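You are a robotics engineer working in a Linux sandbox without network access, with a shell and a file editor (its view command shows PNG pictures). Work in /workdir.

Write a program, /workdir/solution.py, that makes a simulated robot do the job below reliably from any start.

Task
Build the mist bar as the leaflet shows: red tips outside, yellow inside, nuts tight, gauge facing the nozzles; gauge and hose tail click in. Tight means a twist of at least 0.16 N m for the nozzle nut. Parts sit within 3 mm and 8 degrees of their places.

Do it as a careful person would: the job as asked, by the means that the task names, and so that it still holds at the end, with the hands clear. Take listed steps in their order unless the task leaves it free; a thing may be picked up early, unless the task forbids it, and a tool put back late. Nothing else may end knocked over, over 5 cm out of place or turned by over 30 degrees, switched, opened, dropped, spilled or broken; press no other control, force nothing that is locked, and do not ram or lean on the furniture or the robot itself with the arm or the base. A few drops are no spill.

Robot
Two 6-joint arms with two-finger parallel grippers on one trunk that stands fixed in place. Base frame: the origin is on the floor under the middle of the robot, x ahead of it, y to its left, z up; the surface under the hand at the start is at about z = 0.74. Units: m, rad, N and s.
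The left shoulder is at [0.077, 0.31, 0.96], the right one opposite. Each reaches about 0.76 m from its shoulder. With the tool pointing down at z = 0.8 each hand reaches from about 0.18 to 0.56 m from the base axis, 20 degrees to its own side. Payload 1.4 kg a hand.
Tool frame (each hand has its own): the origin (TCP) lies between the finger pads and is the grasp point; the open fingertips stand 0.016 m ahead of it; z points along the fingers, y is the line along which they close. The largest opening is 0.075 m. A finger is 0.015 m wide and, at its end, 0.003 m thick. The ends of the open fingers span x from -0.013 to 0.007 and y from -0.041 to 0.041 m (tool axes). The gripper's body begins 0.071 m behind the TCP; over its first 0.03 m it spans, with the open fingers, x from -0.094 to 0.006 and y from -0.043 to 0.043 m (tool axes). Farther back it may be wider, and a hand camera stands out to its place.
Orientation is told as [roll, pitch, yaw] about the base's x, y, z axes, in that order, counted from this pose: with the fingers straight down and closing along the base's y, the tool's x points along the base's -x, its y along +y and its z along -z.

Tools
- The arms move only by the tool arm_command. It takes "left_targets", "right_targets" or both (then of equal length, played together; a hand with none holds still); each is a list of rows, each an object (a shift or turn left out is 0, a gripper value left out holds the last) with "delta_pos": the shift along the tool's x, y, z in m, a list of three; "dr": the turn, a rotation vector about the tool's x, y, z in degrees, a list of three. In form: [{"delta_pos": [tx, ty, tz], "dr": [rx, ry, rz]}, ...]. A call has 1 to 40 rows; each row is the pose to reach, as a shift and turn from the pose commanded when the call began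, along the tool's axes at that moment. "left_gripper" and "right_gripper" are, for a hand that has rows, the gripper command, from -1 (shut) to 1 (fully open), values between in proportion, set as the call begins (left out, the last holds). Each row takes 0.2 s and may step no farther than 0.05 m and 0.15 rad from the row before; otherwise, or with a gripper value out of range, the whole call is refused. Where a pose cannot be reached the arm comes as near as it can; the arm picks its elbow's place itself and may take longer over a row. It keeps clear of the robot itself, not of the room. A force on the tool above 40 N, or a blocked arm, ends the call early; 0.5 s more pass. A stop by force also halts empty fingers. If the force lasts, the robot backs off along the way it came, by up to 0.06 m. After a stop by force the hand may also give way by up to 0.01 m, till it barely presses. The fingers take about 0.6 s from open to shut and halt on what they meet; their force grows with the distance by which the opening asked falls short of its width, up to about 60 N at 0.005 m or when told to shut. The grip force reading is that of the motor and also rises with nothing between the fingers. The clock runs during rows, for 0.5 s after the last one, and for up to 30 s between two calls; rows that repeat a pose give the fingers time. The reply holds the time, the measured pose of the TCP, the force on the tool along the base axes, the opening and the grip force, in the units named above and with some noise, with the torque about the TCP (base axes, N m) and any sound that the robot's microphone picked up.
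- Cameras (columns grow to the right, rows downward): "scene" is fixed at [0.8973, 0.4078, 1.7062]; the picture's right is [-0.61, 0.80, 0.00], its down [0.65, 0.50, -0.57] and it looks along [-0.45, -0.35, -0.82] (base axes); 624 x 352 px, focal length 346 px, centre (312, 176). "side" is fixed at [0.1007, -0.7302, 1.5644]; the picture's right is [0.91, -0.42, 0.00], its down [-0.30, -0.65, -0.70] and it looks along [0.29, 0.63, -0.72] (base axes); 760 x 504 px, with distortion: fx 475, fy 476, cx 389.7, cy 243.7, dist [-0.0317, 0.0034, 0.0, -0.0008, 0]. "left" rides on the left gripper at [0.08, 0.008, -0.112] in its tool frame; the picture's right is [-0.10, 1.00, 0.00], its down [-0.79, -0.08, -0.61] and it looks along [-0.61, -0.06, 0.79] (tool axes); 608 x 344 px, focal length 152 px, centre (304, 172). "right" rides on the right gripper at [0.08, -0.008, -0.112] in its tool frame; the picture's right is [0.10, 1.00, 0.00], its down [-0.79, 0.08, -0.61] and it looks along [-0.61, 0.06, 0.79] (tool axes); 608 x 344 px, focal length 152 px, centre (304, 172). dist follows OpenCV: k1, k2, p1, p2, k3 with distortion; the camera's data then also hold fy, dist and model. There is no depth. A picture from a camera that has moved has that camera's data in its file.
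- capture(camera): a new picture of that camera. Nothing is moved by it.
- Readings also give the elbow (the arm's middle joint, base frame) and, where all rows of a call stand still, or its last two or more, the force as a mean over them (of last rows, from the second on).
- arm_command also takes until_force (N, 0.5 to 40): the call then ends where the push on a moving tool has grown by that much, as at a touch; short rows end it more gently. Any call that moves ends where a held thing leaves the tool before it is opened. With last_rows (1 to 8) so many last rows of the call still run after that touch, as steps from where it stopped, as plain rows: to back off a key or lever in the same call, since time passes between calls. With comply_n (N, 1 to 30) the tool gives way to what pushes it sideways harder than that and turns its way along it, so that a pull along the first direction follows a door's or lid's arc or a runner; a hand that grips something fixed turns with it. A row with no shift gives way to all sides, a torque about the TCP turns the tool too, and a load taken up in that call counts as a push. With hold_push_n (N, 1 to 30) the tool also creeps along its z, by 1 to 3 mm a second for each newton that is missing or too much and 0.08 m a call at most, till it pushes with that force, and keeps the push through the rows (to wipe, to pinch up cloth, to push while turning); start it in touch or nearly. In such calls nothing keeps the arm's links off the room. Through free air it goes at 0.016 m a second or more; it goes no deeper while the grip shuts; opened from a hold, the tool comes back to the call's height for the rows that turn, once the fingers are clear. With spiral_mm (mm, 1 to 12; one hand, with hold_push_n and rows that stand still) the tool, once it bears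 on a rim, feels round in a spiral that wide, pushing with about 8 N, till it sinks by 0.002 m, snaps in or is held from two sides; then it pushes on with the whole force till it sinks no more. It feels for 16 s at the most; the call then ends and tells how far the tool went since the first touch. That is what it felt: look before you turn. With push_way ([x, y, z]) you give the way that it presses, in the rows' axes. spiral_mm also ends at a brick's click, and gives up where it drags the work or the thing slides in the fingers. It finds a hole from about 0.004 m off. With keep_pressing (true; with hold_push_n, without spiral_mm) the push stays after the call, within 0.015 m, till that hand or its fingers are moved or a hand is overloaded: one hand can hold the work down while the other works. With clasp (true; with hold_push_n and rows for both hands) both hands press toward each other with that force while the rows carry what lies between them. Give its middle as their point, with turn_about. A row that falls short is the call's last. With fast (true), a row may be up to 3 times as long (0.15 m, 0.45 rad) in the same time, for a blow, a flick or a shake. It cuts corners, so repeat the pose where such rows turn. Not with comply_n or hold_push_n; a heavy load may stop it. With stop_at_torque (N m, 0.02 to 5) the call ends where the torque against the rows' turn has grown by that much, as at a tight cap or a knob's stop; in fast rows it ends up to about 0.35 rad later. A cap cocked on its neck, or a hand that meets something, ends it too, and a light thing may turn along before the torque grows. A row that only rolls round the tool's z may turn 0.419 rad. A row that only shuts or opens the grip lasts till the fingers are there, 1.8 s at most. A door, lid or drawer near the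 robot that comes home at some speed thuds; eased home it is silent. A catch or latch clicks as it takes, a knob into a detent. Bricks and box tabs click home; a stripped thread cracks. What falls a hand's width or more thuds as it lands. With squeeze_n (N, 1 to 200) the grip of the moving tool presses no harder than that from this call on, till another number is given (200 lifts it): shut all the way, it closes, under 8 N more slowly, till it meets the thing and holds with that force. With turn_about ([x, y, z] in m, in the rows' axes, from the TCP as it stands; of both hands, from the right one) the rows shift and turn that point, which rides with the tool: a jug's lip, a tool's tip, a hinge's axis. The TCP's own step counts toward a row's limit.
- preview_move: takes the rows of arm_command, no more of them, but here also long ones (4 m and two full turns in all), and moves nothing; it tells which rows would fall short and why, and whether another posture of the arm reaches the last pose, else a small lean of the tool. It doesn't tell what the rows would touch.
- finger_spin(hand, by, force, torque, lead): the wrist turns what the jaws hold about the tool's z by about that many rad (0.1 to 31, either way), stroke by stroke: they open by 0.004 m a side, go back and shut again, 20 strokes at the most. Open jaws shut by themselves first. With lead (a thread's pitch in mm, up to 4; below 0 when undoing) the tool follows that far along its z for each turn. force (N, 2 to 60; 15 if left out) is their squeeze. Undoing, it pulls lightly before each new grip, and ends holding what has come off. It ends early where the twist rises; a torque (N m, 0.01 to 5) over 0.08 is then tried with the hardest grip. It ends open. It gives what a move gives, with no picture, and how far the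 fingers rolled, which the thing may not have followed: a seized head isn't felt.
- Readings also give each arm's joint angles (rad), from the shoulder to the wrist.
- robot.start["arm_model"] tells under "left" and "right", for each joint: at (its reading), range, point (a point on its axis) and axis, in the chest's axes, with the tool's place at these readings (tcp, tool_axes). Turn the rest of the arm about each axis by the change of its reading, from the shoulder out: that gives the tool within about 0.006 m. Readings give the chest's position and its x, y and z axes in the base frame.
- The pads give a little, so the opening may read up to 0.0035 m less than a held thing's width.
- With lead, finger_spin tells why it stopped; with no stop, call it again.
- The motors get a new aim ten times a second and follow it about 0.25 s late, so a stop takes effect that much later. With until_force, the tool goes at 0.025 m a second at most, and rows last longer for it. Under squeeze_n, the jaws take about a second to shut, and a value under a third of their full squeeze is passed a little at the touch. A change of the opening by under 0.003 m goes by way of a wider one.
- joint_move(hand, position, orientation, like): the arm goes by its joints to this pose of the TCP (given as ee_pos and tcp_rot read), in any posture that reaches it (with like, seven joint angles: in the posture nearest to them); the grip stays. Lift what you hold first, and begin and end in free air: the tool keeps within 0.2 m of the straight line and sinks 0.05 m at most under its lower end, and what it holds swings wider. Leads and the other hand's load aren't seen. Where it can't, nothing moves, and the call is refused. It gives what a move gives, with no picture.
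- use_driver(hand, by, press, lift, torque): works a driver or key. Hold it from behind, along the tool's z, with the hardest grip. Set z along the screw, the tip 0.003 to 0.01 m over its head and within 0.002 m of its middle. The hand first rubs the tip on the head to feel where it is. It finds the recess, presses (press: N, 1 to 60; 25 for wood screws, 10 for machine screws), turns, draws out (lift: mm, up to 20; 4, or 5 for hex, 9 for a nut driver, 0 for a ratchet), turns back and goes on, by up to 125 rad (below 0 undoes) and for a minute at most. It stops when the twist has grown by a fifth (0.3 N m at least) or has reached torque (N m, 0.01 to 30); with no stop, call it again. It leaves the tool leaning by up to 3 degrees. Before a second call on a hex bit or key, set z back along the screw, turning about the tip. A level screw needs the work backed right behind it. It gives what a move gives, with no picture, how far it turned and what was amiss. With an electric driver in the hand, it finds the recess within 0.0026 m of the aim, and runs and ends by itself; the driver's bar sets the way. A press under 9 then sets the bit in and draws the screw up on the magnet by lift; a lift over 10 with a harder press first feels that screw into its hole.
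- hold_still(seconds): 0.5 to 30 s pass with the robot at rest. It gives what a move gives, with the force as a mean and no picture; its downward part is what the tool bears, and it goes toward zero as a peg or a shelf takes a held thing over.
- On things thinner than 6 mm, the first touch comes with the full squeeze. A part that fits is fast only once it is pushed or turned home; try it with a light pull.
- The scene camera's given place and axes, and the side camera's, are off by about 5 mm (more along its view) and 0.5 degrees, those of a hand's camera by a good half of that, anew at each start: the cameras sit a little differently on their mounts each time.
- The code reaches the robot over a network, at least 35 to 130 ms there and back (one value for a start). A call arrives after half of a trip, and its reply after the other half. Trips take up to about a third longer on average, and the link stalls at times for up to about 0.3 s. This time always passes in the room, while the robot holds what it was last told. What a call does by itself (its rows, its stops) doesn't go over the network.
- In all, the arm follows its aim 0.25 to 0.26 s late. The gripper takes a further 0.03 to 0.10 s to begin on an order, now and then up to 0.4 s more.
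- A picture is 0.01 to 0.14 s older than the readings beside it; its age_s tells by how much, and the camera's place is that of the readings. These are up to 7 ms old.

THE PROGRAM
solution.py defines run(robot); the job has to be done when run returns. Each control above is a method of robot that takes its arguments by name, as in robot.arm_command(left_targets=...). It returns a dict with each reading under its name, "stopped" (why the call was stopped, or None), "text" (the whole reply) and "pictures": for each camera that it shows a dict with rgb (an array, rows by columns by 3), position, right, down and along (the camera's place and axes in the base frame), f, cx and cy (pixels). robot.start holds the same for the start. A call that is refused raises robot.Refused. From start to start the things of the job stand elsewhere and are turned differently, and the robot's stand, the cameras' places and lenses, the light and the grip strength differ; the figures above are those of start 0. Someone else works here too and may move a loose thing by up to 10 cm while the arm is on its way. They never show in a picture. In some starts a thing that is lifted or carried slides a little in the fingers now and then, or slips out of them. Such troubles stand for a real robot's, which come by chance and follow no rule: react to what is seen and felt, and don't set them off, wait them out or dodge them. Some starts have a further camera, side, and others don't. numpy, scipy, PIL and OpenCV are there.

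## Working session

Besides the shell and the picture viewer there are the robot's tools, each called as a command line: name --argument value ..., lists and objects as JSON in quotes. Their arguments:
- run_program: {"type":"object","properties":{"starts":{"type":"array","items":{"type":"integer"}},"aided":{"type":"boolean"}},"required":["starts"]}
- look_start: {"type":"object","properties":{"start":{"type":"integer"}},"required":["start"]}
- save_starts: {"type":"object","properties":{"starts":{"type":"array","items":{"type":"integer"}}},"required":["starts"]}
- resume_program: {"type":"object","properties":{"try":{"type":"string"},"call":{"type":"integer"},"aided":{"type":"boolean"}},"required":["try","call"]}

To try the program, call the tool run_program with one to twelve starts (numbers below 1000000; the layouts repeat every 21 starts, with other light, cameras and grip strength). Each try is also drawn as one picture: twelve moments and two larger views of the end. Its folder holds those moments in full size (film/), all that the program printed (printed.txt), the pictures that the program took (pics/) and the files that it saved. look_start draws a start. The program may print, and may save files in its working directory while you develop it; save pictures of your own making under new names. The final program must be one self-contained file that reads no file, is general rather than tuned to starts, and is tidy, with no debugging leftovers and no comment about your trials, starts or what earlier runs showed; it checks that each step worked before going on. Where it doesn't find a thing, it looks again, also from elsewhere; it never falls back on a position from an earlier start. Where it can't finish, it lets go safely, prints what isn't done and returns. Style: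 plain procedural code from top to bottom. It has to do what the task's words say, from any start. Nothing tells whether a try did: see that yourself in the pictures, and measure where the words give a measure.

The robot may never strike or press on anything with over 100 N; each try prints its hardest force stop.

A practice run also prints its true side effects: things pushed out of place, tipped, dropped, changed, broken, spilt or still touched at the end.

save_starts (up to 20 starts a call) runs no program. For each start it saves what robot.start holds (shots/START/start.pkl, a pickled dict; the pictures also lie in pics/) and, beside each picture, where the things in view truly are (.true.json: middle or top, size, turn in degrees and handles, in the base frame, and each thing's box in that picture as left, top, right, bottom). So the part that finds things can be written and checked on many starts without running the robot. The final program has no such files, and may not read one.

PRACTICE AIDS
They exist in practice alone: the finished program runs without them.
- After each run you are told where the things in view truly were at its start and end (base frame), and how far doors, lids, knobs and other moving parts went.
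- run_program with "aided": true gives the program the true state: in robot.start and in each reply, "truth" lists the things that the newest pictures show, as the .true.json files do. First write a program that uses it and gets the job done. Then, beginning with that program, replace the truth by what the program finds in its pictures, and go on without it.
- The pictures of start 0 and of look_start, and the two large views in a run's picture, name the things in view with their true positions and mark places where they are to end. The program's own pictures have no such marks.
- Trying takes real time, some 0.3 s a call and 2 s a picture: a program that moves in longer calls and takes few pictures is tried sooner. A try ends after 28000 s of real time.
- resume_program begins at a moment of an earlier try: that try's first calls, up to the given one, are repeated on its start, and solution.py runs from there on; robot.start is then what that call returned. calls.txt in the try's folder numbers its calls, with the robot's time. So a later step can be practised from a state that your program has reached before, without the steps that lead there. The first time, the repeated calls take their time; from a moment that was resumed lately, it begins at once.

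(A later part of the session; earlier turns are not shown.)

```bash
cd /workdir; cat src/a_base.py src/b_shapes.py src/c_see.py
```

```text
"""Builds the mist bar: strainers, red and yellow tips, nuts, hose tail, gauge.

The manifold serves as the calibration target for both arms and all cameras.
Every loose part is found by its colour, measured from close by, carried (by way
of a free spot on the table if it must be turned or handed over) and felt into
its port.  Poses are 4 x 4 matrices; units are m, rad and N, shapes are in mm.
"""
import functools
import itertools
from types import SimpleNamespace as Record

import cv2
import numpy as np
from scipy.spatial.transform import Rotation


# ---------------------------------------------------------------- geometry

def norm(v):
    return np.linalg.norm(v, axis=-1)


def frame(p=(0, 0, 0), R=np.eye(3)):
    p = np.asarray(p, float)
    T = np.zeros(np.broadcast_shapes(p.shape[:-1], R.shape[:-2]) + (4, 4))
    T[..., :3, :3], T[..., :3, 3], T[..., 3, 3] = R, p, 1
    return T


def up(z):
    return frame(np.multiply.outer(z, [0, 0, 1]))


def turn(axis, angle):
    i, j = {"x": (1, 2), "y": (2, 0), "z": (0, 1)}[axis]
    T = np.zeros(np.shape(angle) + (4, 4)) + np.eye(4)
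    T[..., i, i] = T[..., j, j] = np.cos(angle)
    T[..., j, i] = np.sin(angle)
    T[..., i, j] = -T[..., j, i]
    return T


def inv(T):
    R = np.swapaxes(T[..., :3, :3], -1, -2)
    return frame(-(R @ T[..., :3, 3:])[..., 0], R)


def apply(T, points):
    return np.asarray(points) @ T[:3, :3].T + T[:3, 3]


def apply_all(poses, points):
    return points @ np.swapaxes(poses[..., :3, :3], -1, -2) + poses[..., None, :3, 3]


def shift(d):
    """Pose from a translation and a rotation vector."""
    return frame(d[..., :3], Rotation.from_rotvec(d[..., 3:]).as_matrix())


def unshift(T):
    return np.concatenate([T[..., :3, 3], Rotation.from_matrix(T[..., :3, :3]).as_rotvec()], -1)


def about(point, T):
    """The turn T, carried out about a point."""
    return frame(point) @ T @ frame(-np.asarray(point))


def lean(T):
    return np.arccos(np.clip(T[2, 2], -1, 1))


def spread(*sigmas):
    return np.diag(np.hstack(sigmas) ** 2)


def doubt_at(T, *sigmas):
    """Covariance of a body's pose, given along and about the axes of a frame T within it."""
    A = np.kron(np.eye(2), T[:3, :3])
    A[:3, 3:] = np.cross(T[:3, 3], T[:3, :3].T).T
    return A @ spread(*sigmas) @ A.T


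# ---------------------------------------------------------------- the arms

HANDS = ("left", "right")
BASE = {"left": np.array([.06, .3, .96]), "right": np.array([.06, -.3, .96])}
UPPER, FORE, CRANK = .264, np.hypot(.245, .06), np.arctan2(.06, .245)
FLANGE = turn("y", np.pi / 2) @ frame([.044, 0, .1664])
LOW = np.array([-2.583, -1.535, CRANK + .04, -1.535, -1.535, -2.059])
HIGH = np.array([2.583, 2.059, 3.054, 1.535, 1.535, 2.059])
STIFFNESS = np.array([80, 80, 80, 10, 10, 10.])
FRICTION = np.array([6, 14, 13, 12, 8, 7]) / 1e3    # how far a joint trails its command
DOWN = np.diag([-1., 1, -1, 1])
PINCH = .011                                        # grasp point, ahead of the TCP


def forward(hand, q):
    return (frame(BASE[hand]) @ turn("z", q[..., 0]) @ frame([.02, 0, 0]) @ turn("y", q[..., 1])
            @ up(UPPER) @ turn("y", q[..., 2] - np.pi / 2) @ frame([.245, 0, .06])
            @ turn("y", q[..., 3]) @ frame([.074, 0, 0]) @ turn("z", -q[..., 4])
            @ turn("x", q[..., 5]) @ FLANGE)


def inverse(hand, T):
    """Joint angles for tool poses; beyond reach the elbow comes out under its limit."""
    wrist = T @ inv(FLANGE)
    p = wrist[..., :3, 3] - BASE[hand]
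    swing = np.arctan2(p[..., 1], p[..., 0])
    M = turn("z", -swing) @ wrist
    pitch = np.arctan2(-M[..., 2, 0], M[..., 0, 0])
    r = norm(p[..., :2]) - .02 - .074 * np.cos(pitch)
    z = p[..., 2] + .074 * np.sin(pitch)
    c = (r * r + z * z - UPPER ** 2 - FORE ** 2) / (2 * UPPER * FORE)
    bend = np.arccos(np.clip(c, -1, 1))
    shoulder = np.arctan2(r, z) - np.arctan2(FORE * np.sin(bend), UPPER + FORE * np.cos(bend))
    return np.stack([swing, shoulder, bend + CRANK, pitch - shoulder - bend - CRANK + np.pi / 2,
                     -np.arcsin(np.clip(M[..., 1, 0], -1, 1)),
                     np.arctan2(-M[..., 1, 2], M[..., 1, 1])], -1)


def jacobian(hand, q):
    """Motion of the tool, in its own axes, for each joint."""
    return unshift(inv(forward(hand, q)) @ forward(hand, q + 1e-6 * np.eye(6))).T * 1e6


def pinch(point, heading, tilt):
    """Tool pose with its grasp point at point, leaning by tilt toward heading."""
    return frame(point) @ turn("z", heading) @ turn("y", -tilt) @ DOWN @ up(-PINCH)


def bearing(hand, point):
    return np.arctan2(point[1] - BASE[hand][1], point[0] - BASE[hand][0])


def finger(side, gap):
    """Corners of a finger in the tool frame."""
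    return np.array([(x, side * (gap / 2 + y), z)
                     for back, thick, z in ((-.004, .003, .016), (-.094, .03, -.071))
                     for x in (back, .007) for y in (0, thick)])


# ---------------------------------------------------------------- shapes

def rod(radius, z0, z1, colour=None, x=0, y=0, bores=(0, 0)):
    return Record(T=frame(np.array([x, y, (z0 + z1) / 2]) / 1e3), round=True, colour=colour,
                  half=np.array([radius, radius, (z1 - z0) / 2]) / 1e3, bores=bores)


def block(x, y, half_x, half_y, z0, z1, colour=None):
    return Record(T=frame(np.array([x, y, (z0 + z1) / 2]) / 1e3), round=False, colour=colour,
                  half=np.array([half_x, half_y, (z1 - z0) / 2]) / 1e3, bores=None)


def placed(T, solids):
    return [Record(**{**vars(s), "T": T @ s.T}) for s in solids]


def corners(solids):
    square = np.array(list(itertools.product((-1, 1), repeat=3)))
    ring = np.array([(np.cos(a), np.sin(a), z) for a in np.arange(12) * np.pi / 6 for z in (-1, 1)])
    return np.vstack([apply(s.T, (ring if s.round else square) * s.half) for s in solids])


def distance(solid, points):
    """Signed distance of points from a solid."""
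    p = np.abs(apply(inv(solid.T), points))
    if solid.round:
        d = np.stack([np.hypot(p[..., 0], p[..., 1]), p[..., 2]], -1) - solid.half[1:]
    else:
        d = p - solid.half
    return norm(np.maximum(d, 0)) + np.minimum(d.max(-1), 0)


def entry(solids, eye, rays):
    """Where rays from eye enter each solid, in units of their length; inf where they miss."""
    T, h = np.array([s.T for s in solids]), np.array([s.half for s in solids])[..., None] - 2e-4
    R = np.swapaxes(T[:, :3, :3], 1, 2)
    o, d = R @ (eye - T[:, :3, 3])[..., None], R @ rays.T + 1e-12
    a, b = (-h - o) / d, (h - o) / d
    near, far = np.minimum(a, b).max(1), np.maximum(a, b).min(1)
    A, B, C = ((u * v)[:, :2].sum(1) for u, v in ((d, d), (d, o), (o, o)))
    radius = np.array([[s.half[0] - 2e-4 if s.round else 9] for s in solids])
    root = np.sqrt(np.maximum(B * B - A * (C - radius ** 2), 0))
    near, far = np.maximum(near, (-B - root) / A), np.minimum(far, (root - B) / A)
    return np.where(far > np.maximum(near, 0), near, np.inf)


TABLE = .74
NOZZLES = (-87, -29, 29, 87)
MANIFOLD = ([block(0, -21, 119, 17, 12, 44), block(0, 47, 80.6, 16, 12, 44),
             block(0, 13.5, 11.7, 17.5, 16, 39),
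             block(-98, 0, 16, 67, 0, 10), block(98, 0, 16, 67, 0, 10),
             rod(10.5, 44, 60, "yellow", -58, 47, (4.7, 0)),
             rod(12, 44, 55.7, None, 58, 47), rod(13, 55.7, 60, "blue", 58, 47, (6.6, 0))]
            + [rod(11.5, 44, 58.4, "yellow", x, -21) for x in NOZZLES]
            + [rod(9.5, 58.4, 70, None, x, -21, (6, 0)) for x in NOZZLES])
LEAFLET = placed(turn("x", np.radians(60)), [block(0, 150, 210, 150, 0, 3)])
BOARD = [block(0, 0, 128, 133, 0, 8)]
HOLDERS = ([rod(11.5, 8, 18, None, 0, 30, (6.5, 0))],
           [rod(9.5, 8, 21, None, 0, 85, (5, 0))]
           + [rod(11, 8, 18, None, x, -85, (6, 0)) for x in (-90, -30, 30, 90)]
           + [rod(9.5, 8, 12, None, x, -7, (4.5, 0)) for x in (-90, -30, 30, 90)])


def spray_tip(colour):
    return Record(body=[rod(4.1, .6, 4, colour), rod(8.5, 4, 6.5, colour), rod(5.5, 6.5, 17.2, colour)],
                  colour=colour, mark=.009, hold=.016, widths=[.011], lying=103,
                  rims=[.004], rest=0, play=.001)


# A part's origin is its foot.  mark: height of its coloured bulk; hold: height of the grasp;
# widths: the openings at which it is held; lying: its lean when it lies; play: how far off it
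# still enters its port.  Heights above its seat: rims, where a miss stops it; rest, where it sits.
KINDS = {
    "strainer": Record(body=[rod(5.5, 1, 22), rod(8.25, 22, 30.8, "green", bores=(4.8, 0))],
                       colour="green", mark=.0265, hold=.0265, widths=[.0165], lying=83,
                       rims=[.022], rest=0, play=.0012),
    "red tip": spray_tip("red"),
    "yellow tip": spray_tip("yellow"),
    "nut": Record(body=[rod(14, 0, 22, "black", bores=(6.3, 10))],
                  colour="black", mark=.011, hold=.014, widths=[.028], lying=90,
                  rims=[.011, .019], rest=.005, play=.0015),
    "hose tail": Record(body=[rod(6, 0, 14), rod(12, 14, 32, "blue"), rod(5, 32, 56)],
                        colour="blue", mark=.023, hold=.026, widths=[.0225], lying=90,
                        rims=[.014], rest=0, play=.0012),
    "gauge": Record(body=[rod(4.5, 0, 14, "yellow"), block(0, 0, 7, 7, 14, 29, "yellow")]
                    + placed(up(.054) @ turn("x", np.pi / 2), [rod(25, -11, 11)]),
                    colour="yellow", mark=.018, hold=.057, widths=[.0216, .049], lying=90,
                    rims=[.014], rest=0, play=.001),
}

# The leaflet's steps in their order: a kind of part and its seat on the manifold.
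STEPS = [(kind, frame(np.array([x, y, z]) / 1e3)) for kind, xs, y, z in (
    ("strainer", NOZZLES, -21, 48), ("red tip", (-87, 87), -21, 75),
    ("yellow tip", (-29, 29), -21, 75), ("nut", NOZZLES, -21, 63),
    ("hose tail", (58,), 47, 46), ("gauge", (-58,), 47, 46)) for x in xs]


# ---------------------------------------------------------------- pictures

OPPONENT = np.array([[.33, .33, .33], [1.5, -1.5, 0], [.75, .75, -1.5]], np.float32)


def ramp(x, zero, one):
    return np.clip((x - zero) / (one - zero), 0, 1)


def colour_maps(rgb):
    """How well each pixel agrees with each colour, from 0 to 1."""
    log = np.log(rgb + 8)
    a, b = log[..., 0] - log[..., 1], log[..., 1] - log[..., 2]
    wood = (a + b > .33) & (np.abs(a - .23) < .14) & (np.abs(b - .3) < .14)
    if wood.mean() > .05:                           # the table top gives the white balance
        a, b = a - np.median(a[wood]) + .23, b - np.median(b[wood]) + .3
    light = rgb.max(-1)
    around = cv2.medianBlur(cv2.resize(light, None, fx=.25, fy=.25).astype(np.uint8), 21)
    shade = light / (cv2.resize(around, light.shape[::-1]) + np.float32(5))
    return {"green": ramp(a, -.12, -.38) * ramp(b, 0, .12),
            "red": ramp(a, .5, .85) * ramp(b - a, .1, -.2),
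            "yellow": ramp(b, .55, .85) * ramp(a, -.15, 0) * ramp(b - a, .05, .25),
            "blue": ramp(b, -.15, -.4) * ramp(a, .05, -.1),
            "black": ramp(shade, .62, .42) * ramp(np.abs(a) + np.abs(b), .65, .4),
            "wood": ramp(a + b, .32, .42) * ramp(a, .5, .4) * ramp(b, .6, .5)}


def develop(camera, picture):
    """A view: a picture free of distortion, its colour maps and its camera's data."""
    K = np.array([[picture["f"], 0, picture["cx"] - .5],
                  [0, picture.get("fy", picture["f"]), picture["cy"] - .5], [0, 0, 1]])
    rgb = np.ascontiguousarray(picture["rgb"])
    if picture.get("dist") is not None:
        rgb = cv2.undistort(rgb, K, np.array(picture["dist"], float))
    smooth = cv2.GaussianBlur(rgb.astype(np.float32), (0, 0), .6)
    U, _, V = np.linalg.svd(np.array([picture[k] for k in ("right", "down", "along")]).T)
    return Record(camera=camera, K=K, told=frame(picture["position"], U @ V),
                  rgb=rgb,  #D
                  tones=smooth @ OPPONENT.T, maps=colour_maps(smooth),
                  free=np.ones(rgb.shape[:2], np.float32))


def pixels(view, points):
    """Pixel positions of points that are given in the camera's frame."""
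    return points @ view.K[:2].T / np.maximum(points[..., 2:], 1e-3)


def rays(view, uv):
    return np.concatenate([uv, np.ones_like(uv[..., :1])], -1) @ (
        view.pose[:3, :3] @ np.linalg.inv(view.K)).T


def sample(image, uv, method=cv2.INTER_LINEAR):
    if not uv.size:
        return np.zeros(uv.shape[:-1] + image.shape[2:])
    flat = uv.reshape(len(uv), -1, 2).astype(np.float32)
    values = cv2.remap(image, flat, None, method, borderMode=cv2.BORDER_REPLICATE)
    return values.reshape(uv.shape[:-1] + image.shape[2:])


def in_sight(view, points):
    """Which points, given in the world, fall on usable pixels."""
    seen = apply(inv(view.pose), points)
    uv = pixels(view, seen)
    inside = (uv > 2).all(-1) & (uv < np.array(view.free.shape[::-1]) - 3).all(-1)
    return inside & (seen[..., 2] > .015) & (sample(view.free, uv) > .5)


def within(view, mask):
    """The same view with other usable pixels."""
    return Record(**{**vars(view), "free": mask})


def blot(view, mask, points):
    """Clears the outline of points, given in the camera's frame, from a mask."""
    ahead, behind = points[points[:, 2] > .02], points[points[:, 2] <= .02]
    cuts = [a + (b - a) * (a[2] - .02) / (a[2] - b[2]) for a in ahead for b in behind]
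    if len(ahead):
        uv = np.round(pixels(view, np.vstack([ahead] + cuts))).astype(np.int32)
        cv2.fillConvexPoly(mask, cv2.convexHull(uv), 0)


def evenly(count):
    n = max(1, round(count))
    return (np.arange(n) + .5) / n * 2 - 1


@functools.cache
def solid_edges(half, bores, step):
    """Samples of a solid's edges: place, direction, and the normals of the two faces there."""
    rows, axes = [], np.eye(3)
    if bores is None:
        for i, sj, sk in itertools.product(range(3), (-1, 1), (-1, 1)):
            u, v = sj * axes[i - 1], sk * axes[i - 2]
            rows += [((u + v + s * axes[i]) * half, axes[i], u, v) for s in evenly(1.4 * half[i] / step)]
    for end, bore in zip((axes[2], -axes[2]), bores or ()):
        for radius in (half[0], bore / 1e3) if bore else half[:1]:
            for a in evenly(max(10, 2 * np.pi * radius / step)) * np.pi:
                out = np.array([np.cos(a), np.sin(a), 0])
                rows.append((radius * out + end * half, np.cross(end, out), end,
                             out if radius == half[0] else end))
    return np.array(rows)


def outline(view, solids, others):
    """Visible edge points of solids: places, pixels, outward normals and inner colours."""
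    eye, to_camera, rows = view.pose[:3, 3], inv(view.pose), []
    for solid in solids:
        middle, R, h = solid.T[:3, 3], solid.T[:3, :3], solid.half
        pixel = (middle - eye) @ view.pose[:3, 2] / view.K[0, 0]
        step = round(max(min(2 * pixel, .008), .0016, h.max() / 30), 3)
        edges, e = solid_edges(tuple(h), solid.bores, step), (eye - middle) @ R
        faces = (((e - edges[:, :1]) * edges[:, 2:]).sum(2) > 0).sum(1)
        p, d, rim = edges[faces > 0, 0], edges[faces > 0, 1], faces[faces > 0] == 1
        if solid.round:
            aside = np.arccos(h[0] / max(np.hypot(e[0], e[1]), h[0]))
            limbs = [(h[0] * np.cos(a), h[0] * np.sin(a), h[2] * s) for s in evenly(2 * h[2] / step)
                     for a in np.arctan2(e[1], e[0]) + np.array([-aside, aside])]
            p, d = np.vstack([p, limbs]), np.vstack([d, [(0, 0, 1)] * len(limbs)])
            rim = np.append(rim, [True] * len(limbs))
        rows.append((p @ R.T + middle, d @ R.T, p @ R.T, np.where(rim, solid.colour or "any", "")))
    p, d, out, colour = (np.concatenate(column) for column in zip(*rows))
    keep = in_sight(view, p) & (entry(solids + others, eye, p - eye) > 1).all(0)
    uv, ahead, outer = pixels(view, apply(to_camera, np.stack([p, p + 1e-4 * d, p + .01 * out])))
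    normal = (ahead - uv)[:, ::-1] * [1, -1]
    normal *= (np.sign(((outer - uv) * normal).sum(1) + 1e-15) / (norm(normal) + 1e-12))[:, None]
    return p[keep], uv[keep], normal[keep], colour[keep]


def edge_evidence(view, uv, normal, colour, reach):
    """Offsets and strengths of the picture's edges along each normal."""
    s = np.arange(-np.ceil(reach) - 1.5, np.ceil(reach) + 1.6, .5)
    line = uv[:, None] + s[:, None] * normal[:, None]
    tones = sample(view.tones, line, cv2.INTER_CUBIC)
    slope = norm(tones[:, 3:-1] - tones[:, 1:-3])
    a, b, c = slope[:, :-2], slope[:, 1:-1], slope[:, 2:]
    peak = (b > a) & (b >= c)
    strength = peak * b * b / (b * b + 64)
    for name in set(colour) & set(view.maps):
        inside = sample(view.maps[name], line[colour == name])
        strength[colour == name] *= np.clip(1.5 * inside[:, :-6], .15, 1)
    return s[3:-3] + peak * .25 * (a - c) / np.minimum(a - 2 * b + c, -1e-6), strength


def fit(views, body, T, doubt, widths, others=(), start=None):
    """Moves a body from the pose T, of covariance doubt, onto the edges in the views.

    widths are the matching tolerances in pixels, from coarse to fine.  A seventh unknown
    is how far blur swells the silhouette.  score tells what share of it found an edge."""
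    prior, stiffness = T, np.diag([0] * 6 + [8.])
    stiffness[:6, :6] = np.linalg.inv(doubt)
    T, d = T if start is None else start, np.zeros(7)
    for width in widths:
        rows = []
        for view in views:
            p, uv, normal, colour = outline(view, placed(T, body), list(others))
            if len(p):
                to_camera = inv(view.pose)
                c = apply(to_camera, p)
                g = np.c_[normal, -(normal * c[:, :2]).sum(1) / c[:, 2]] * view.K[0, 0] / c[:, 2:]
                g = g @ (to_camera @ T)[:3, :3]
                rows.append((np.c_[g, np.cross(apply(inv(T), p), g), colour != ""],
                             *edge_evidence(view, uv, normal, colour, 2.5 * width)))
        if not rows:
            return Record(T=prior, doubt=doubt, score=0, count=0)
        J, offset, strength = (np.concatenate(column) for column in zip(*rows))
        d[:6], pull = 0, stiffness[:, :6] @ unshift(inv(prior) @ T)
        for _ in range(6):
            match = strength * np.exp(-.5 * ((offset - (J @ d)[:, None]) / width) ** 2)
            total = match.sum(1)
            weight = 1 / (total + .25) / max(width, 1) ** 2
            left = np.linalg.inv(J.T * (weight * total) @ J + stiffness)
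            d = left @ (J.T @ (weight * (match * offset).sum(1)) - pull)
        T = T @ shift(d[:6])
    return Record(T=T, doubt=left[:6, :6], score=match.max(1).mean(), count=len(J))
```

```bash
cd /workdir; cat src/d_calib.py src/e_move.py
```

```text
# ---------------------------------------------------------------- calibration
# One Kalman filter holds, for each arm, its joint offsets, base pose and camera mount;
# the mounts of the fixed cameras; and the manifold's place and turn on the table.

SLOT = {"left": slice(0, 18), "right": slice(18, 36), "scene": slice(36, 42),
        "side": slice(42, 48), "manifold": slice(48, 51)}
ARM_DOUBT = np.array([10, 25, 10, 55, 55, 55, 14, 10, 6, 6, 20, 1, 2, 2, 4, 5, 5, 5]) / 1e3
CAMERA_DOUBT = np.repeat([.008, .01], 3)
PLACE_DOUBT = np.array([.2, .2, 1])
SHAKE = np.repeat([.0007, .004], 3)                 # of a hand camera, from view to view
MARKS = np.array([(x, -21, 55) for x in NOZZLES] + [(-58, 47, 55), (58, 47, 58)]) / 1e3
MARK_COLOURS = ["yellow"] * 5 + ["blue"]
FINGERTIP = np.array([(5, 0, 16), (5, 1.8, 16), (-4, 0, 16), (7, 6.5, -4), (-19, 0, -4)]) / 1e3


def tool_pose(x, hand, q):
    error = x[..., SLOT[hand]]
    return about(BASE[hand], shift(error[..., 6:12])) @ forward(hand, q + error[..., :6])


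def joints_for(w, hand, T):
    error = w.x[SLOT[hand]]
    return inverse(hand, about(BASE[hand], inv(shift(error[6:12]))) @ T) - error[:6]


def tool(w, hand):
    return tool_pose(w.x, hand, w.arm[hand].q)


def camera_pose(x, view):
    T = tool_pose(x, view.camera, view.q) @ view.mount if view.camera in HANDS else view.told
    return T @ shift(x[..., SLOT[view.camera]][..., -6:])


def manifold_pose(x):
    place = x[..., SLOT["manifold"]]
    return frame(place * [1, 1, 0] + [0, 0, TABLE]) @ turn("z", place[..., 2])


def blobs(view, colour):
    mask = (view.maps[colour] * view.free > .5).astype(np.uint8)
    _, _, stats, middles = cv2.connectedComponentsWithStats(
        cv2.morphologyEx(mask, cv2.MORPH_CLOSE, np.ones((3, 3))))
    return middles[1:][stats[1:, cv2.CC_STAT_AREA] >= 4]


def on_level(view, uv, z):
    d = rays(view, uv)
    return view.pose[:3, 3] + d * (z - view.pose[2, 3]) / np.minimum(d[..., 2:], -1e-3)


def spot_manifold(view):
    """Rough poses of the manifold, from the pattern of its brass and blue ports."""
    uv = [blobs(view, colour) for colour in MARK_COLOURS]
    spots = [on_level(view, u, TABLE + MARKS[0, 2]) @ [1, 1j, 0] for u in uv]
    marks, guesses = MARKS @ [1, 1j, 0], []
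    if not all(map(len, spots)):
        return []
    for i, j in itertools.combinations(range(6), 2):
        gain = (spots[j] - spots[i][:, None]) / (marks[j] - marks[i])
        for a, b in np.argwhere(np.abs(np.abs(gain) - 1.05) < .35):
            misses = [np.abs(spots[k] - spots[i][a] - gain[a, b] * (marks[k] - marks[i]))
                      for k in range(6)]
            trust = np.exp(-(np.array([m.min() for m in misses]) / .01) ** 2)
            if trust.sum() > 3.6:
                guesses.append((trust, np.array([u[m.argmin()] for u, m in zip(uv, misses)]),
                                spots[i][a] - gain[a, b] * marks[i], np.angle(gain[a, b])))
    poses = []
    for trust, seen, middle, yaw in sorted(guesses, key=lambda g: -g[0].sum())[:20]:
        T, d = frame([middle.real, middle.imag, TABLE]) @ turn("z", yaw), np.zeros(6)
        prior = np.linalg.inv(spread(.1, .1, .02, .06, .06, .3))
        for _ in range(4):
            near = inv(view.pose) @ T @ shift(d + 1e-6 * np.eye(7, 6))
            e = ((pixels(view, apply_all(near, MARKS)) - seen) * trust[:, None]).reshape(7, -1)
            J = (e[:6] - e[6]).T * 1e6
            d -= np.linalg.solve(J.T @ J + prior, J.T @ e[6] + prior @ d)
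        if all(np.abs(T @ shift(d) - other).max() > .1 for other in poses):
            poses.append(T @ shift(d))
    return poses[:3]


def expectation(w, x, view):
    """The manifold's pose in a view, its Jacobian in the filter's state, and its covariance."""
    states = x + 1e-6 * np.eye(len(x) + 1, len(x))
    seen = inv(camera_pose(states, view)) @ manifold_pose(states)
    H = unshift(inv(seen[-1]) @ seen[:-1]).T * 1e6
    shake = H[:, SLOT[view.camera]][:, -6:] * SHAKE
    return seen[-1], H, H @ w.P @ H.T + shake @ shake.T


def calibrate(w, view, search=False):
    """Measures the manifold in a view and updates the filter; False if it is not made out."""
    view.pose = camera_pose(w.x, view)
    state, place = w.x.copy(), SLOT["manifold"]
    w.P[place, place] += spread(.0003, .0003, .001)
    doubt = expectation(w, state, view)[2]
    tries = [(manifold_pose(state), doubt)]
    tries += [(T, spread([.01] * 3, [.05] * 3)) for T in (spot_manifold(view) if search else [])]
    best = Record(score=.3, T=None)
    for T, prior in tries:
        if in_sight(view, apply(T, MARKS)).sum() < 3:
            continue
        found = fit([view], MANIFOLD, T, prior, (3, 2, 1.2, .7), placed(T, fitted_solids(w)))
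        marks = apply(found.T, MARKS)
        uv = pixels(view, apply(inv(view.pose), marks))
        there = np.array([sample(cv2.dilate(view.maps[c], np.ones((7, 7))), u[None])[0] > .5
                          for c, u in zip(MARK_COLOURS, uv)])[in_sight(view, marks)]
        if found.score > best.score + .02 and there.sum() >= max(2, .6 * len(there)):
            best = found
    if best.T is None:
        log("   cal", view.camera, "none")  #D
        return False
    seen, step = inv(view.pose) @ best.T, unshift(inv(manifold_pose(state)) @ best.T)
    log("   cal", view.camera, "%.2f" % best.score, best.count, (step * 1e3).round(1), "chi %.0f" % (step @ np.linalg.solve(doubt, step)))  #D
    if step @ np.linalg.solve(doubt + best.doubt, step) > 60:
        state[place] = *best.T[:2, 3], np.arctan2(best.T[1, 0], best.T[0, 0])
        w.P[place], w.P[:, place] = 0, 0
        w.P[place, place] = spread(PLACE_DOUBT)
    w.x = state
    for _ in range(3):
        expected, H, doubt = expectation(w, w.x, view)
        gain = w.P @ H.T @ np.linalg.inv(doubt + 3 * best.doubt)
        w.x = state + gain @ (unshift(inv(expected) @ seen) + H @ (w.x - state))
    w.P -= gain @ H @ w.P
    w.P = (w.P + w.P.T) / 2
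    view.pose = camera_pose(w.x, view)
    view.manifold = view.pose @ seen
    return True


def calibrate_fingers(w, views):
    """Tells the filter where a hand camera sees its own fingertips, in the mean of its views."""
    view, hand, steps = views[0], views[0].camera, np.arange(-200, 200) / 10
    states = w.x + 1e-6 * np.eye(len(w.x) + 1, len(w.x))
    from_tool = inv(view.mount @ shift(states[:, SLOT[hand]][:, -6:]))
    due = pixels(view, apply_all(from_tool, FINGERTIP[:1]))[:, 0]
    light = sample(np.mean([v.tones[..., 0] for v in views], 0),
                   due[-1] + np.stack(np.meshgrid(steps, steps), -1), cv2.INTER_CUBIC)
    shape = np.ones_like(light)
    for side in (-1, 1):
        uv = pixels(view, apply(from_tool[-1], (FINGERTIP + [0, w.arm[hand].gap / 2, 0]) * [1, side, 1]))
        cv2.fillConvexPoly(shape, cv2.convexHull(np.round((uv - due[-1]) * 10 + 200).astype(np.int32)), 0)
    _, score, _, corner = cv2.minMaxLoc(cv2.matchTemplate(
        light, cv2.GaussianBlur(shape, (0, 0), 8)[160:270, 90:310], cv2.TM_CCOEFF_NORMED))
    log("   fingers", hand, round(score, 2), np.array(corner) / 10 - [9, 16])  #D
    if score > .75:
        H = (due[:-1] - due[-1]).T * 1e6
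        gain = w.P @ H.T @ np.linalg.inv(H @ w.P @ H.T + spread(.1, .1))
        w.x = w.x + gain @ (np.array(corner) / 10 - [9, 16])
        w.P -= gain @ H @ w.P


def fitted_solids(w):
    """The parts that are in their ports, in the manifold's frame."""
    return [s for kind, seat in w.fitted.values() for s in placed(seat, KINDS[kind].body)]


# ---------------------------------------------------------------- moving

TRUNK = [block(0, 0, 135, 420, 860, 905), rod(70, 0, 1500)] + [
    rod(50, 905, 1000, None, 60, y) for y in (-300, 300)]
RUN_UP = np.array([.012, 0, 0, 0, .015, .015])
SIDE = {"left": 1, "right": -1}


def hand_shape(w, hand, gap, load=True):
    """Spheres that outline a hand with its camera and its load: rows of x, y, z, radius."""
    spheres = []
    for side, s in itertools.product((-1, 1), (0, .07, .16, .28, .43, .6, .8, 1)):
        tip, root = finger(side, gap).reshape(2, 2, 2, 3)
        back, front = tip + s * (root - tip)
        spheres += [(*p, .004 * s) for p in np.linspace(back, front, int(3 + 4 * s)).reshape(-1, 3)]
    spheres += [(x, y, -.085, .017) for x in (-.08, -.056, -.032, -.008) for y in (-.03, 0, .03)]
    spheres += [(-.044, 0, z, .038) for z in (-.11, -.14, -.17)]
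    spheres += [(x, 0, -.112, .012) for x in (0, .02, .04, .06)]
    spheres += [(.088, .008 * SIDE[hand], -.122, .018)]
    part = w.arm[hand].part
    if load and part:
        spheres += [(*p, 0) for p in corners(placed(part.grasp, KINDS[part.kind].body))]
    return np.array(spheres)


def obstacles(w, without=None):
    solids = TRUNK + w.furniture + placed(manifold_pose(w.x), MANIFOLD + fitted_solids(w))
    return solids + [s for p in w.parts if p is not without for s in placed(p.T, KINDS[p.kind].body)]


def clearance(poses, shape, solids):
    """Free room, up to 3 cm, round a shape at each of the poses."""
    points = apply_all(poses, shape[:, :3]).reshape(-1, 3)
    order = np.argsort(points[:, 1])
    ys, room = points[order, 1], points[:, 2] - TABLE
    for solid in solids:
        middle, reach = solid.T[:3, 3], np.abs(solid.T[:3, :3]) @ solid.half + .06
        near = order[slice(*np.searchsorted(ys, [middle[1] - reach[1], middle[1] + reach[1]]))]
        near = near[(np.abs(points[near] - middle) < reach).all(1)]
        if len(near):
            room[near] = np.minimum(room[near], distance(solid, points[near]))
    return np.minimum((room.reshape(*poses.shape[:-2], len(shape)) - shape[:, 3]).min(-1), .03)


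def leeway(q):
    """How far joint angles are from their limits."""
    return np.minimum(q - LOW, HIGH - q).min(-1)


def explain(hand, told, q):
    """The joint angles near the coarse reading q that give the finer reading of the pose."""
    scale = np.repeat([1e4, 2.5e3], 3)
    J = jacobian(hand, q) * scale[:, None]
    error = unshift(inv(forward(hand, q)) @ told) * scale
    return q + np.linalg.solve(J.T @ J + np.eye(6) / .0015 ** 2, J.T @ error)


def read(w, reply):
    w.reply = reply
    w.heard += str(reply.get("heard") or "")
    for hand, arm in w.arm.items():
        q = np.array(reply[hand + "_joint angles"])[[0, 1, 3, 4, 5, 6]] - [0, 0, 0, 0, np.pi / 2, 0]
        q[[0, 4, 5]] *= -SIDE[hand]
        turned = Rotation.from_euler("xyz", reply[hand + "_tcp_rot"]).as_matrix()
        arm.told = frame(reply[hand + "_ee_pos"], turned) @ DOWN
        arm.q, arm.gap = explain(hand, arm.told, q), reply[hand + "_finger_gap"]


def command(w, hand, aims, opening=None, **options):
    """Sends joint aims as rows; False if the arm was stopped or fell short."""
    arm, rows = w.arm[hand], []
    for a, b in zip([arm.aim] + list(aims), aims):
        for n in itertools.count(1):
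            q = np.clip(np.linspace(a, b, n + 1), LOW + .002, HIGH - .002)
            T = forward(hand, q)
            steps = unshift(inv(T[:-1]) @ T[1:])
            if norm(steps[:, :3]).max() < .04 and norm(steps[:, 3:]).max() < .135:
                break
        rows += list(q[1:])
    if opening is not None:
        options[hand + "_gripper"] = opening / .0375 - 1
    for k in range(0, len(rows), 40):
        q = np.array(rows[k:k + 40])
        options[hand + "_targets"] = [
            {"delta_pos": d[:3].tolist(), "dr": np.degrees(d[3:]).tolist()}
            for d in unshift(inv(forward(hand, arm.aim)) @ forward(hand, q))]
        read(w, w.robot.arm_command(**options))
        arm.aim = q[-1]
        note_call(w, hand, options)  #D
        if w.reply["stopped"] or any("out of reach" in key for key in w.reply):
            arm.aim, arm.adrift, arm.load = arm.q, True, 0
            return False
    return True


def anchor(w, hand):
    """Makes the commanded pose known again, as it is not after a stop."""
    arm, reply = w.arm[hand], w.reply
    aim = arm.q
    T = forward(hand, aim) @ DOWN
    try:
        read(w, w.robot.joint_move(
            hand=hand, position=T[:3, 3].tolist(), like=list(reply[hand + "_joint angles"]),
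            orientation=Rotation.from_matrix(T[:3, :3]).as_euler("xyz").tolist()))
        arm.aim, arm.adrift = aim, bool(w.reply["stopped"])
    except w.robot.Refused:
        arm.adrift = True
    log("   anchor", hand, arm.adrift, ((arm.q - aim) * 1e3).round(1))  #D


def follow(w, hand, path, opening=None, exact=False, load=0, **options):
    """Leads the joints along a path, each aimed ahead by as much as it is known to trail."""
    arm = w.arm[hand]
    lead, last, way, aims = arm.aim - arm.q - arm.load, arm.q, np.full(6, -1), [arm.aim]
    for q in path:
        moves = np.abs(q - last) > 7e-4
        way = np.where(moves, q > last, way)
        lead = np.where(moves, arm.trail[way, range(6)], lead)
        last = np.where(moves, q, last)
        aims.append(q + lead + load)
    if exact:
        aims[-1:] = aims[-1] + np.outer([.55, .28, .1, 0], aims[-2] - aims[-1])
    arm.load = load
    arrived = command(w, hand, aims[1:], opening, **options)
    note_follow(w, hand, path, lead, way, exact)  #D
    if arrived and exact and not np.any(load):
        j = np.flatnonzero(way >= 0)
        arm.trail[way[j], j] = np.clip(lead + .3 * np.clip(path[-1] - arm.q, -.008, .008), -.03, .03)[j]
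    return arrived


def within_limits(w, hand, poses):
    return list(np.clip(joints_for(w, hand, poses), LOW, HIGH))


def vertical(w, hand, T, z0, z1, step):
    """Joint path from z0 to z1 above the pose T."""
    heights = np.linspace(z0, z1, int(np.ceil(abs(z1 - z0) / step + 1e-6)) + 1)[1:]
    return within_limits(w, hand, up(heights) @ T)


def run_up(w, hand, T):
    """A short joint path into T that always takes up the joints' play from the same side."""
    shares = np.array([1, 1, .7, .4, 0])
    return list(within_limits(w, hand, up(.007 * shares) @ T) + np.outer(shares, RUN_UP))


def rise(w, hand, height, opening=None, step=.01):
    return follow(w, hand, vertical(w, hand, tool(w, hand), 0, height, step), opening)


def grip(w, hand, opening, rows=3, **options):
    command(w, hand, [w.arm[hand].aim] * rows, opening, **options)
    return w.arm[hand].gap


def raised(w, hand, q, height):
    """Joint angles that lift the tool from where q has it, drawn in if it must be."""
    T = tool_pose(w.x, hand, q)
    back = np.outer([0, .01, .03, .06, .1], [-np.cos(q[0]), -np.sin(q[0]), 0])
    options = joints_for(w, hand, frame(back) @ up(height) @ T)
    return np.clip(options[np.argmax(options[:, 2] >= min(q[2], LOW[2]) - 1e-6)], LOW, HIGH)


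def travel(w, hand, T, opening=None):
    """Takes a hand to the pose T along the lowest way that is clear."""
    arm = w.arm[hand]
    if w.busy not in (None, hand):
        park(w, w.busy)
    w.busy = hand
    if arm.adrift:
        anchor(w, hand)
    ending, solids = run_up(w, hand, T), obstacles(w)
    shape, ways = hand_shape(w, hand, max(arm.gap, opening or 0)), []
    ends = np.array([arm.q, ending[0]])
    poses = tool_pose(w.x, hand, ends)
    need = min(.016, clearance(poses, shape, solids).min() - .002)
    for level in poses[:, 2, 3].min() + np.array([0, .02, .04, .06, .08, .11, .15, .2]):
        a, b = (raised(w, hand, q, max(0, level - z)) for q, z in zip(ends, poses[:, 2, 3]))
        tucked = np.r_[(a[0] + b[0]) / 2, 0, 1.7, .9, 0, 0]
        for way in ([a, a, b], [a, a, tucked, b])[:1 + (len(ways) > 4)]:
            stops = [arm.q] + way + ending[:1]
            dense = np.vstack([np.linspace(p, q, int(np.abs(p - q).max() / .025) + 2)
                               for p, q in zip(stops, stops[1:])])
            ways.append((clearance(tool_pose(w.x, hand, dense), shape, solids).min(), way))
        room, way = max(ways, key=lambda entry: entry[0])
        if room >= need:
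            break
    if room < max(need, .002): log("   TIGHT way", hand, round(room, 4), round(need, 4))  #D
    return follow(w, hand, way[1:] + ending[1:] if np.allclose(way[-1], ending[0], atol=1e-3)
                  else way + ending, opening, exact=True)


def watch_pose(hand, swing, radius, height, tilt):
    swing *= SIDE[hand]
    return pinch([*BASE[hand][:2] + radius * np.array([np.cos(swing), np.sin(swing)]),
                  TABLE + height], swing, tilt)


def park(w, hand):
    travel(w, hand, watch_pose(hand, .7, .26, .21, .1))
    w.busy = None


def look(w, camera, search=False):
    """Takes a picture, and refines the calibration if the manifold shows in it."""
    view = develop(camera, w.robot.capture(camera=camera)["pictures"][camera])
    view.manifold, view.bare = None, view.free
    if camera in HANDS:
        arm = w.arm[camera]
        view.mount = arm.mount
        view.q = arm.q = explain(camera, view.told @ inv(arm.mount), arm.q)
        from_tool = inv(camera_pose(w.x, view)) @ tool(w, camera)
        palm = corners([block(-44, 0, 52, 55, -100, -69), rod(33, -140, -100, None, -44)])
        for points in (finger(-1, arm.gap), finger(1, arm.gap), palm):
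            blot(view, view.bare, apply(from_tool, points))
        view.free = cv2.erode(view.bare, np.ones((7, 7)))
        for solid in placed(arm.part.grasp, KINDS[arm.part.kind].body) if arm.part else []:
            blot(view, view.free, apply(from_tool, corners([solid])))
    note_view(w, view)  #D
    calibrate(w, view, search)
    return view
```

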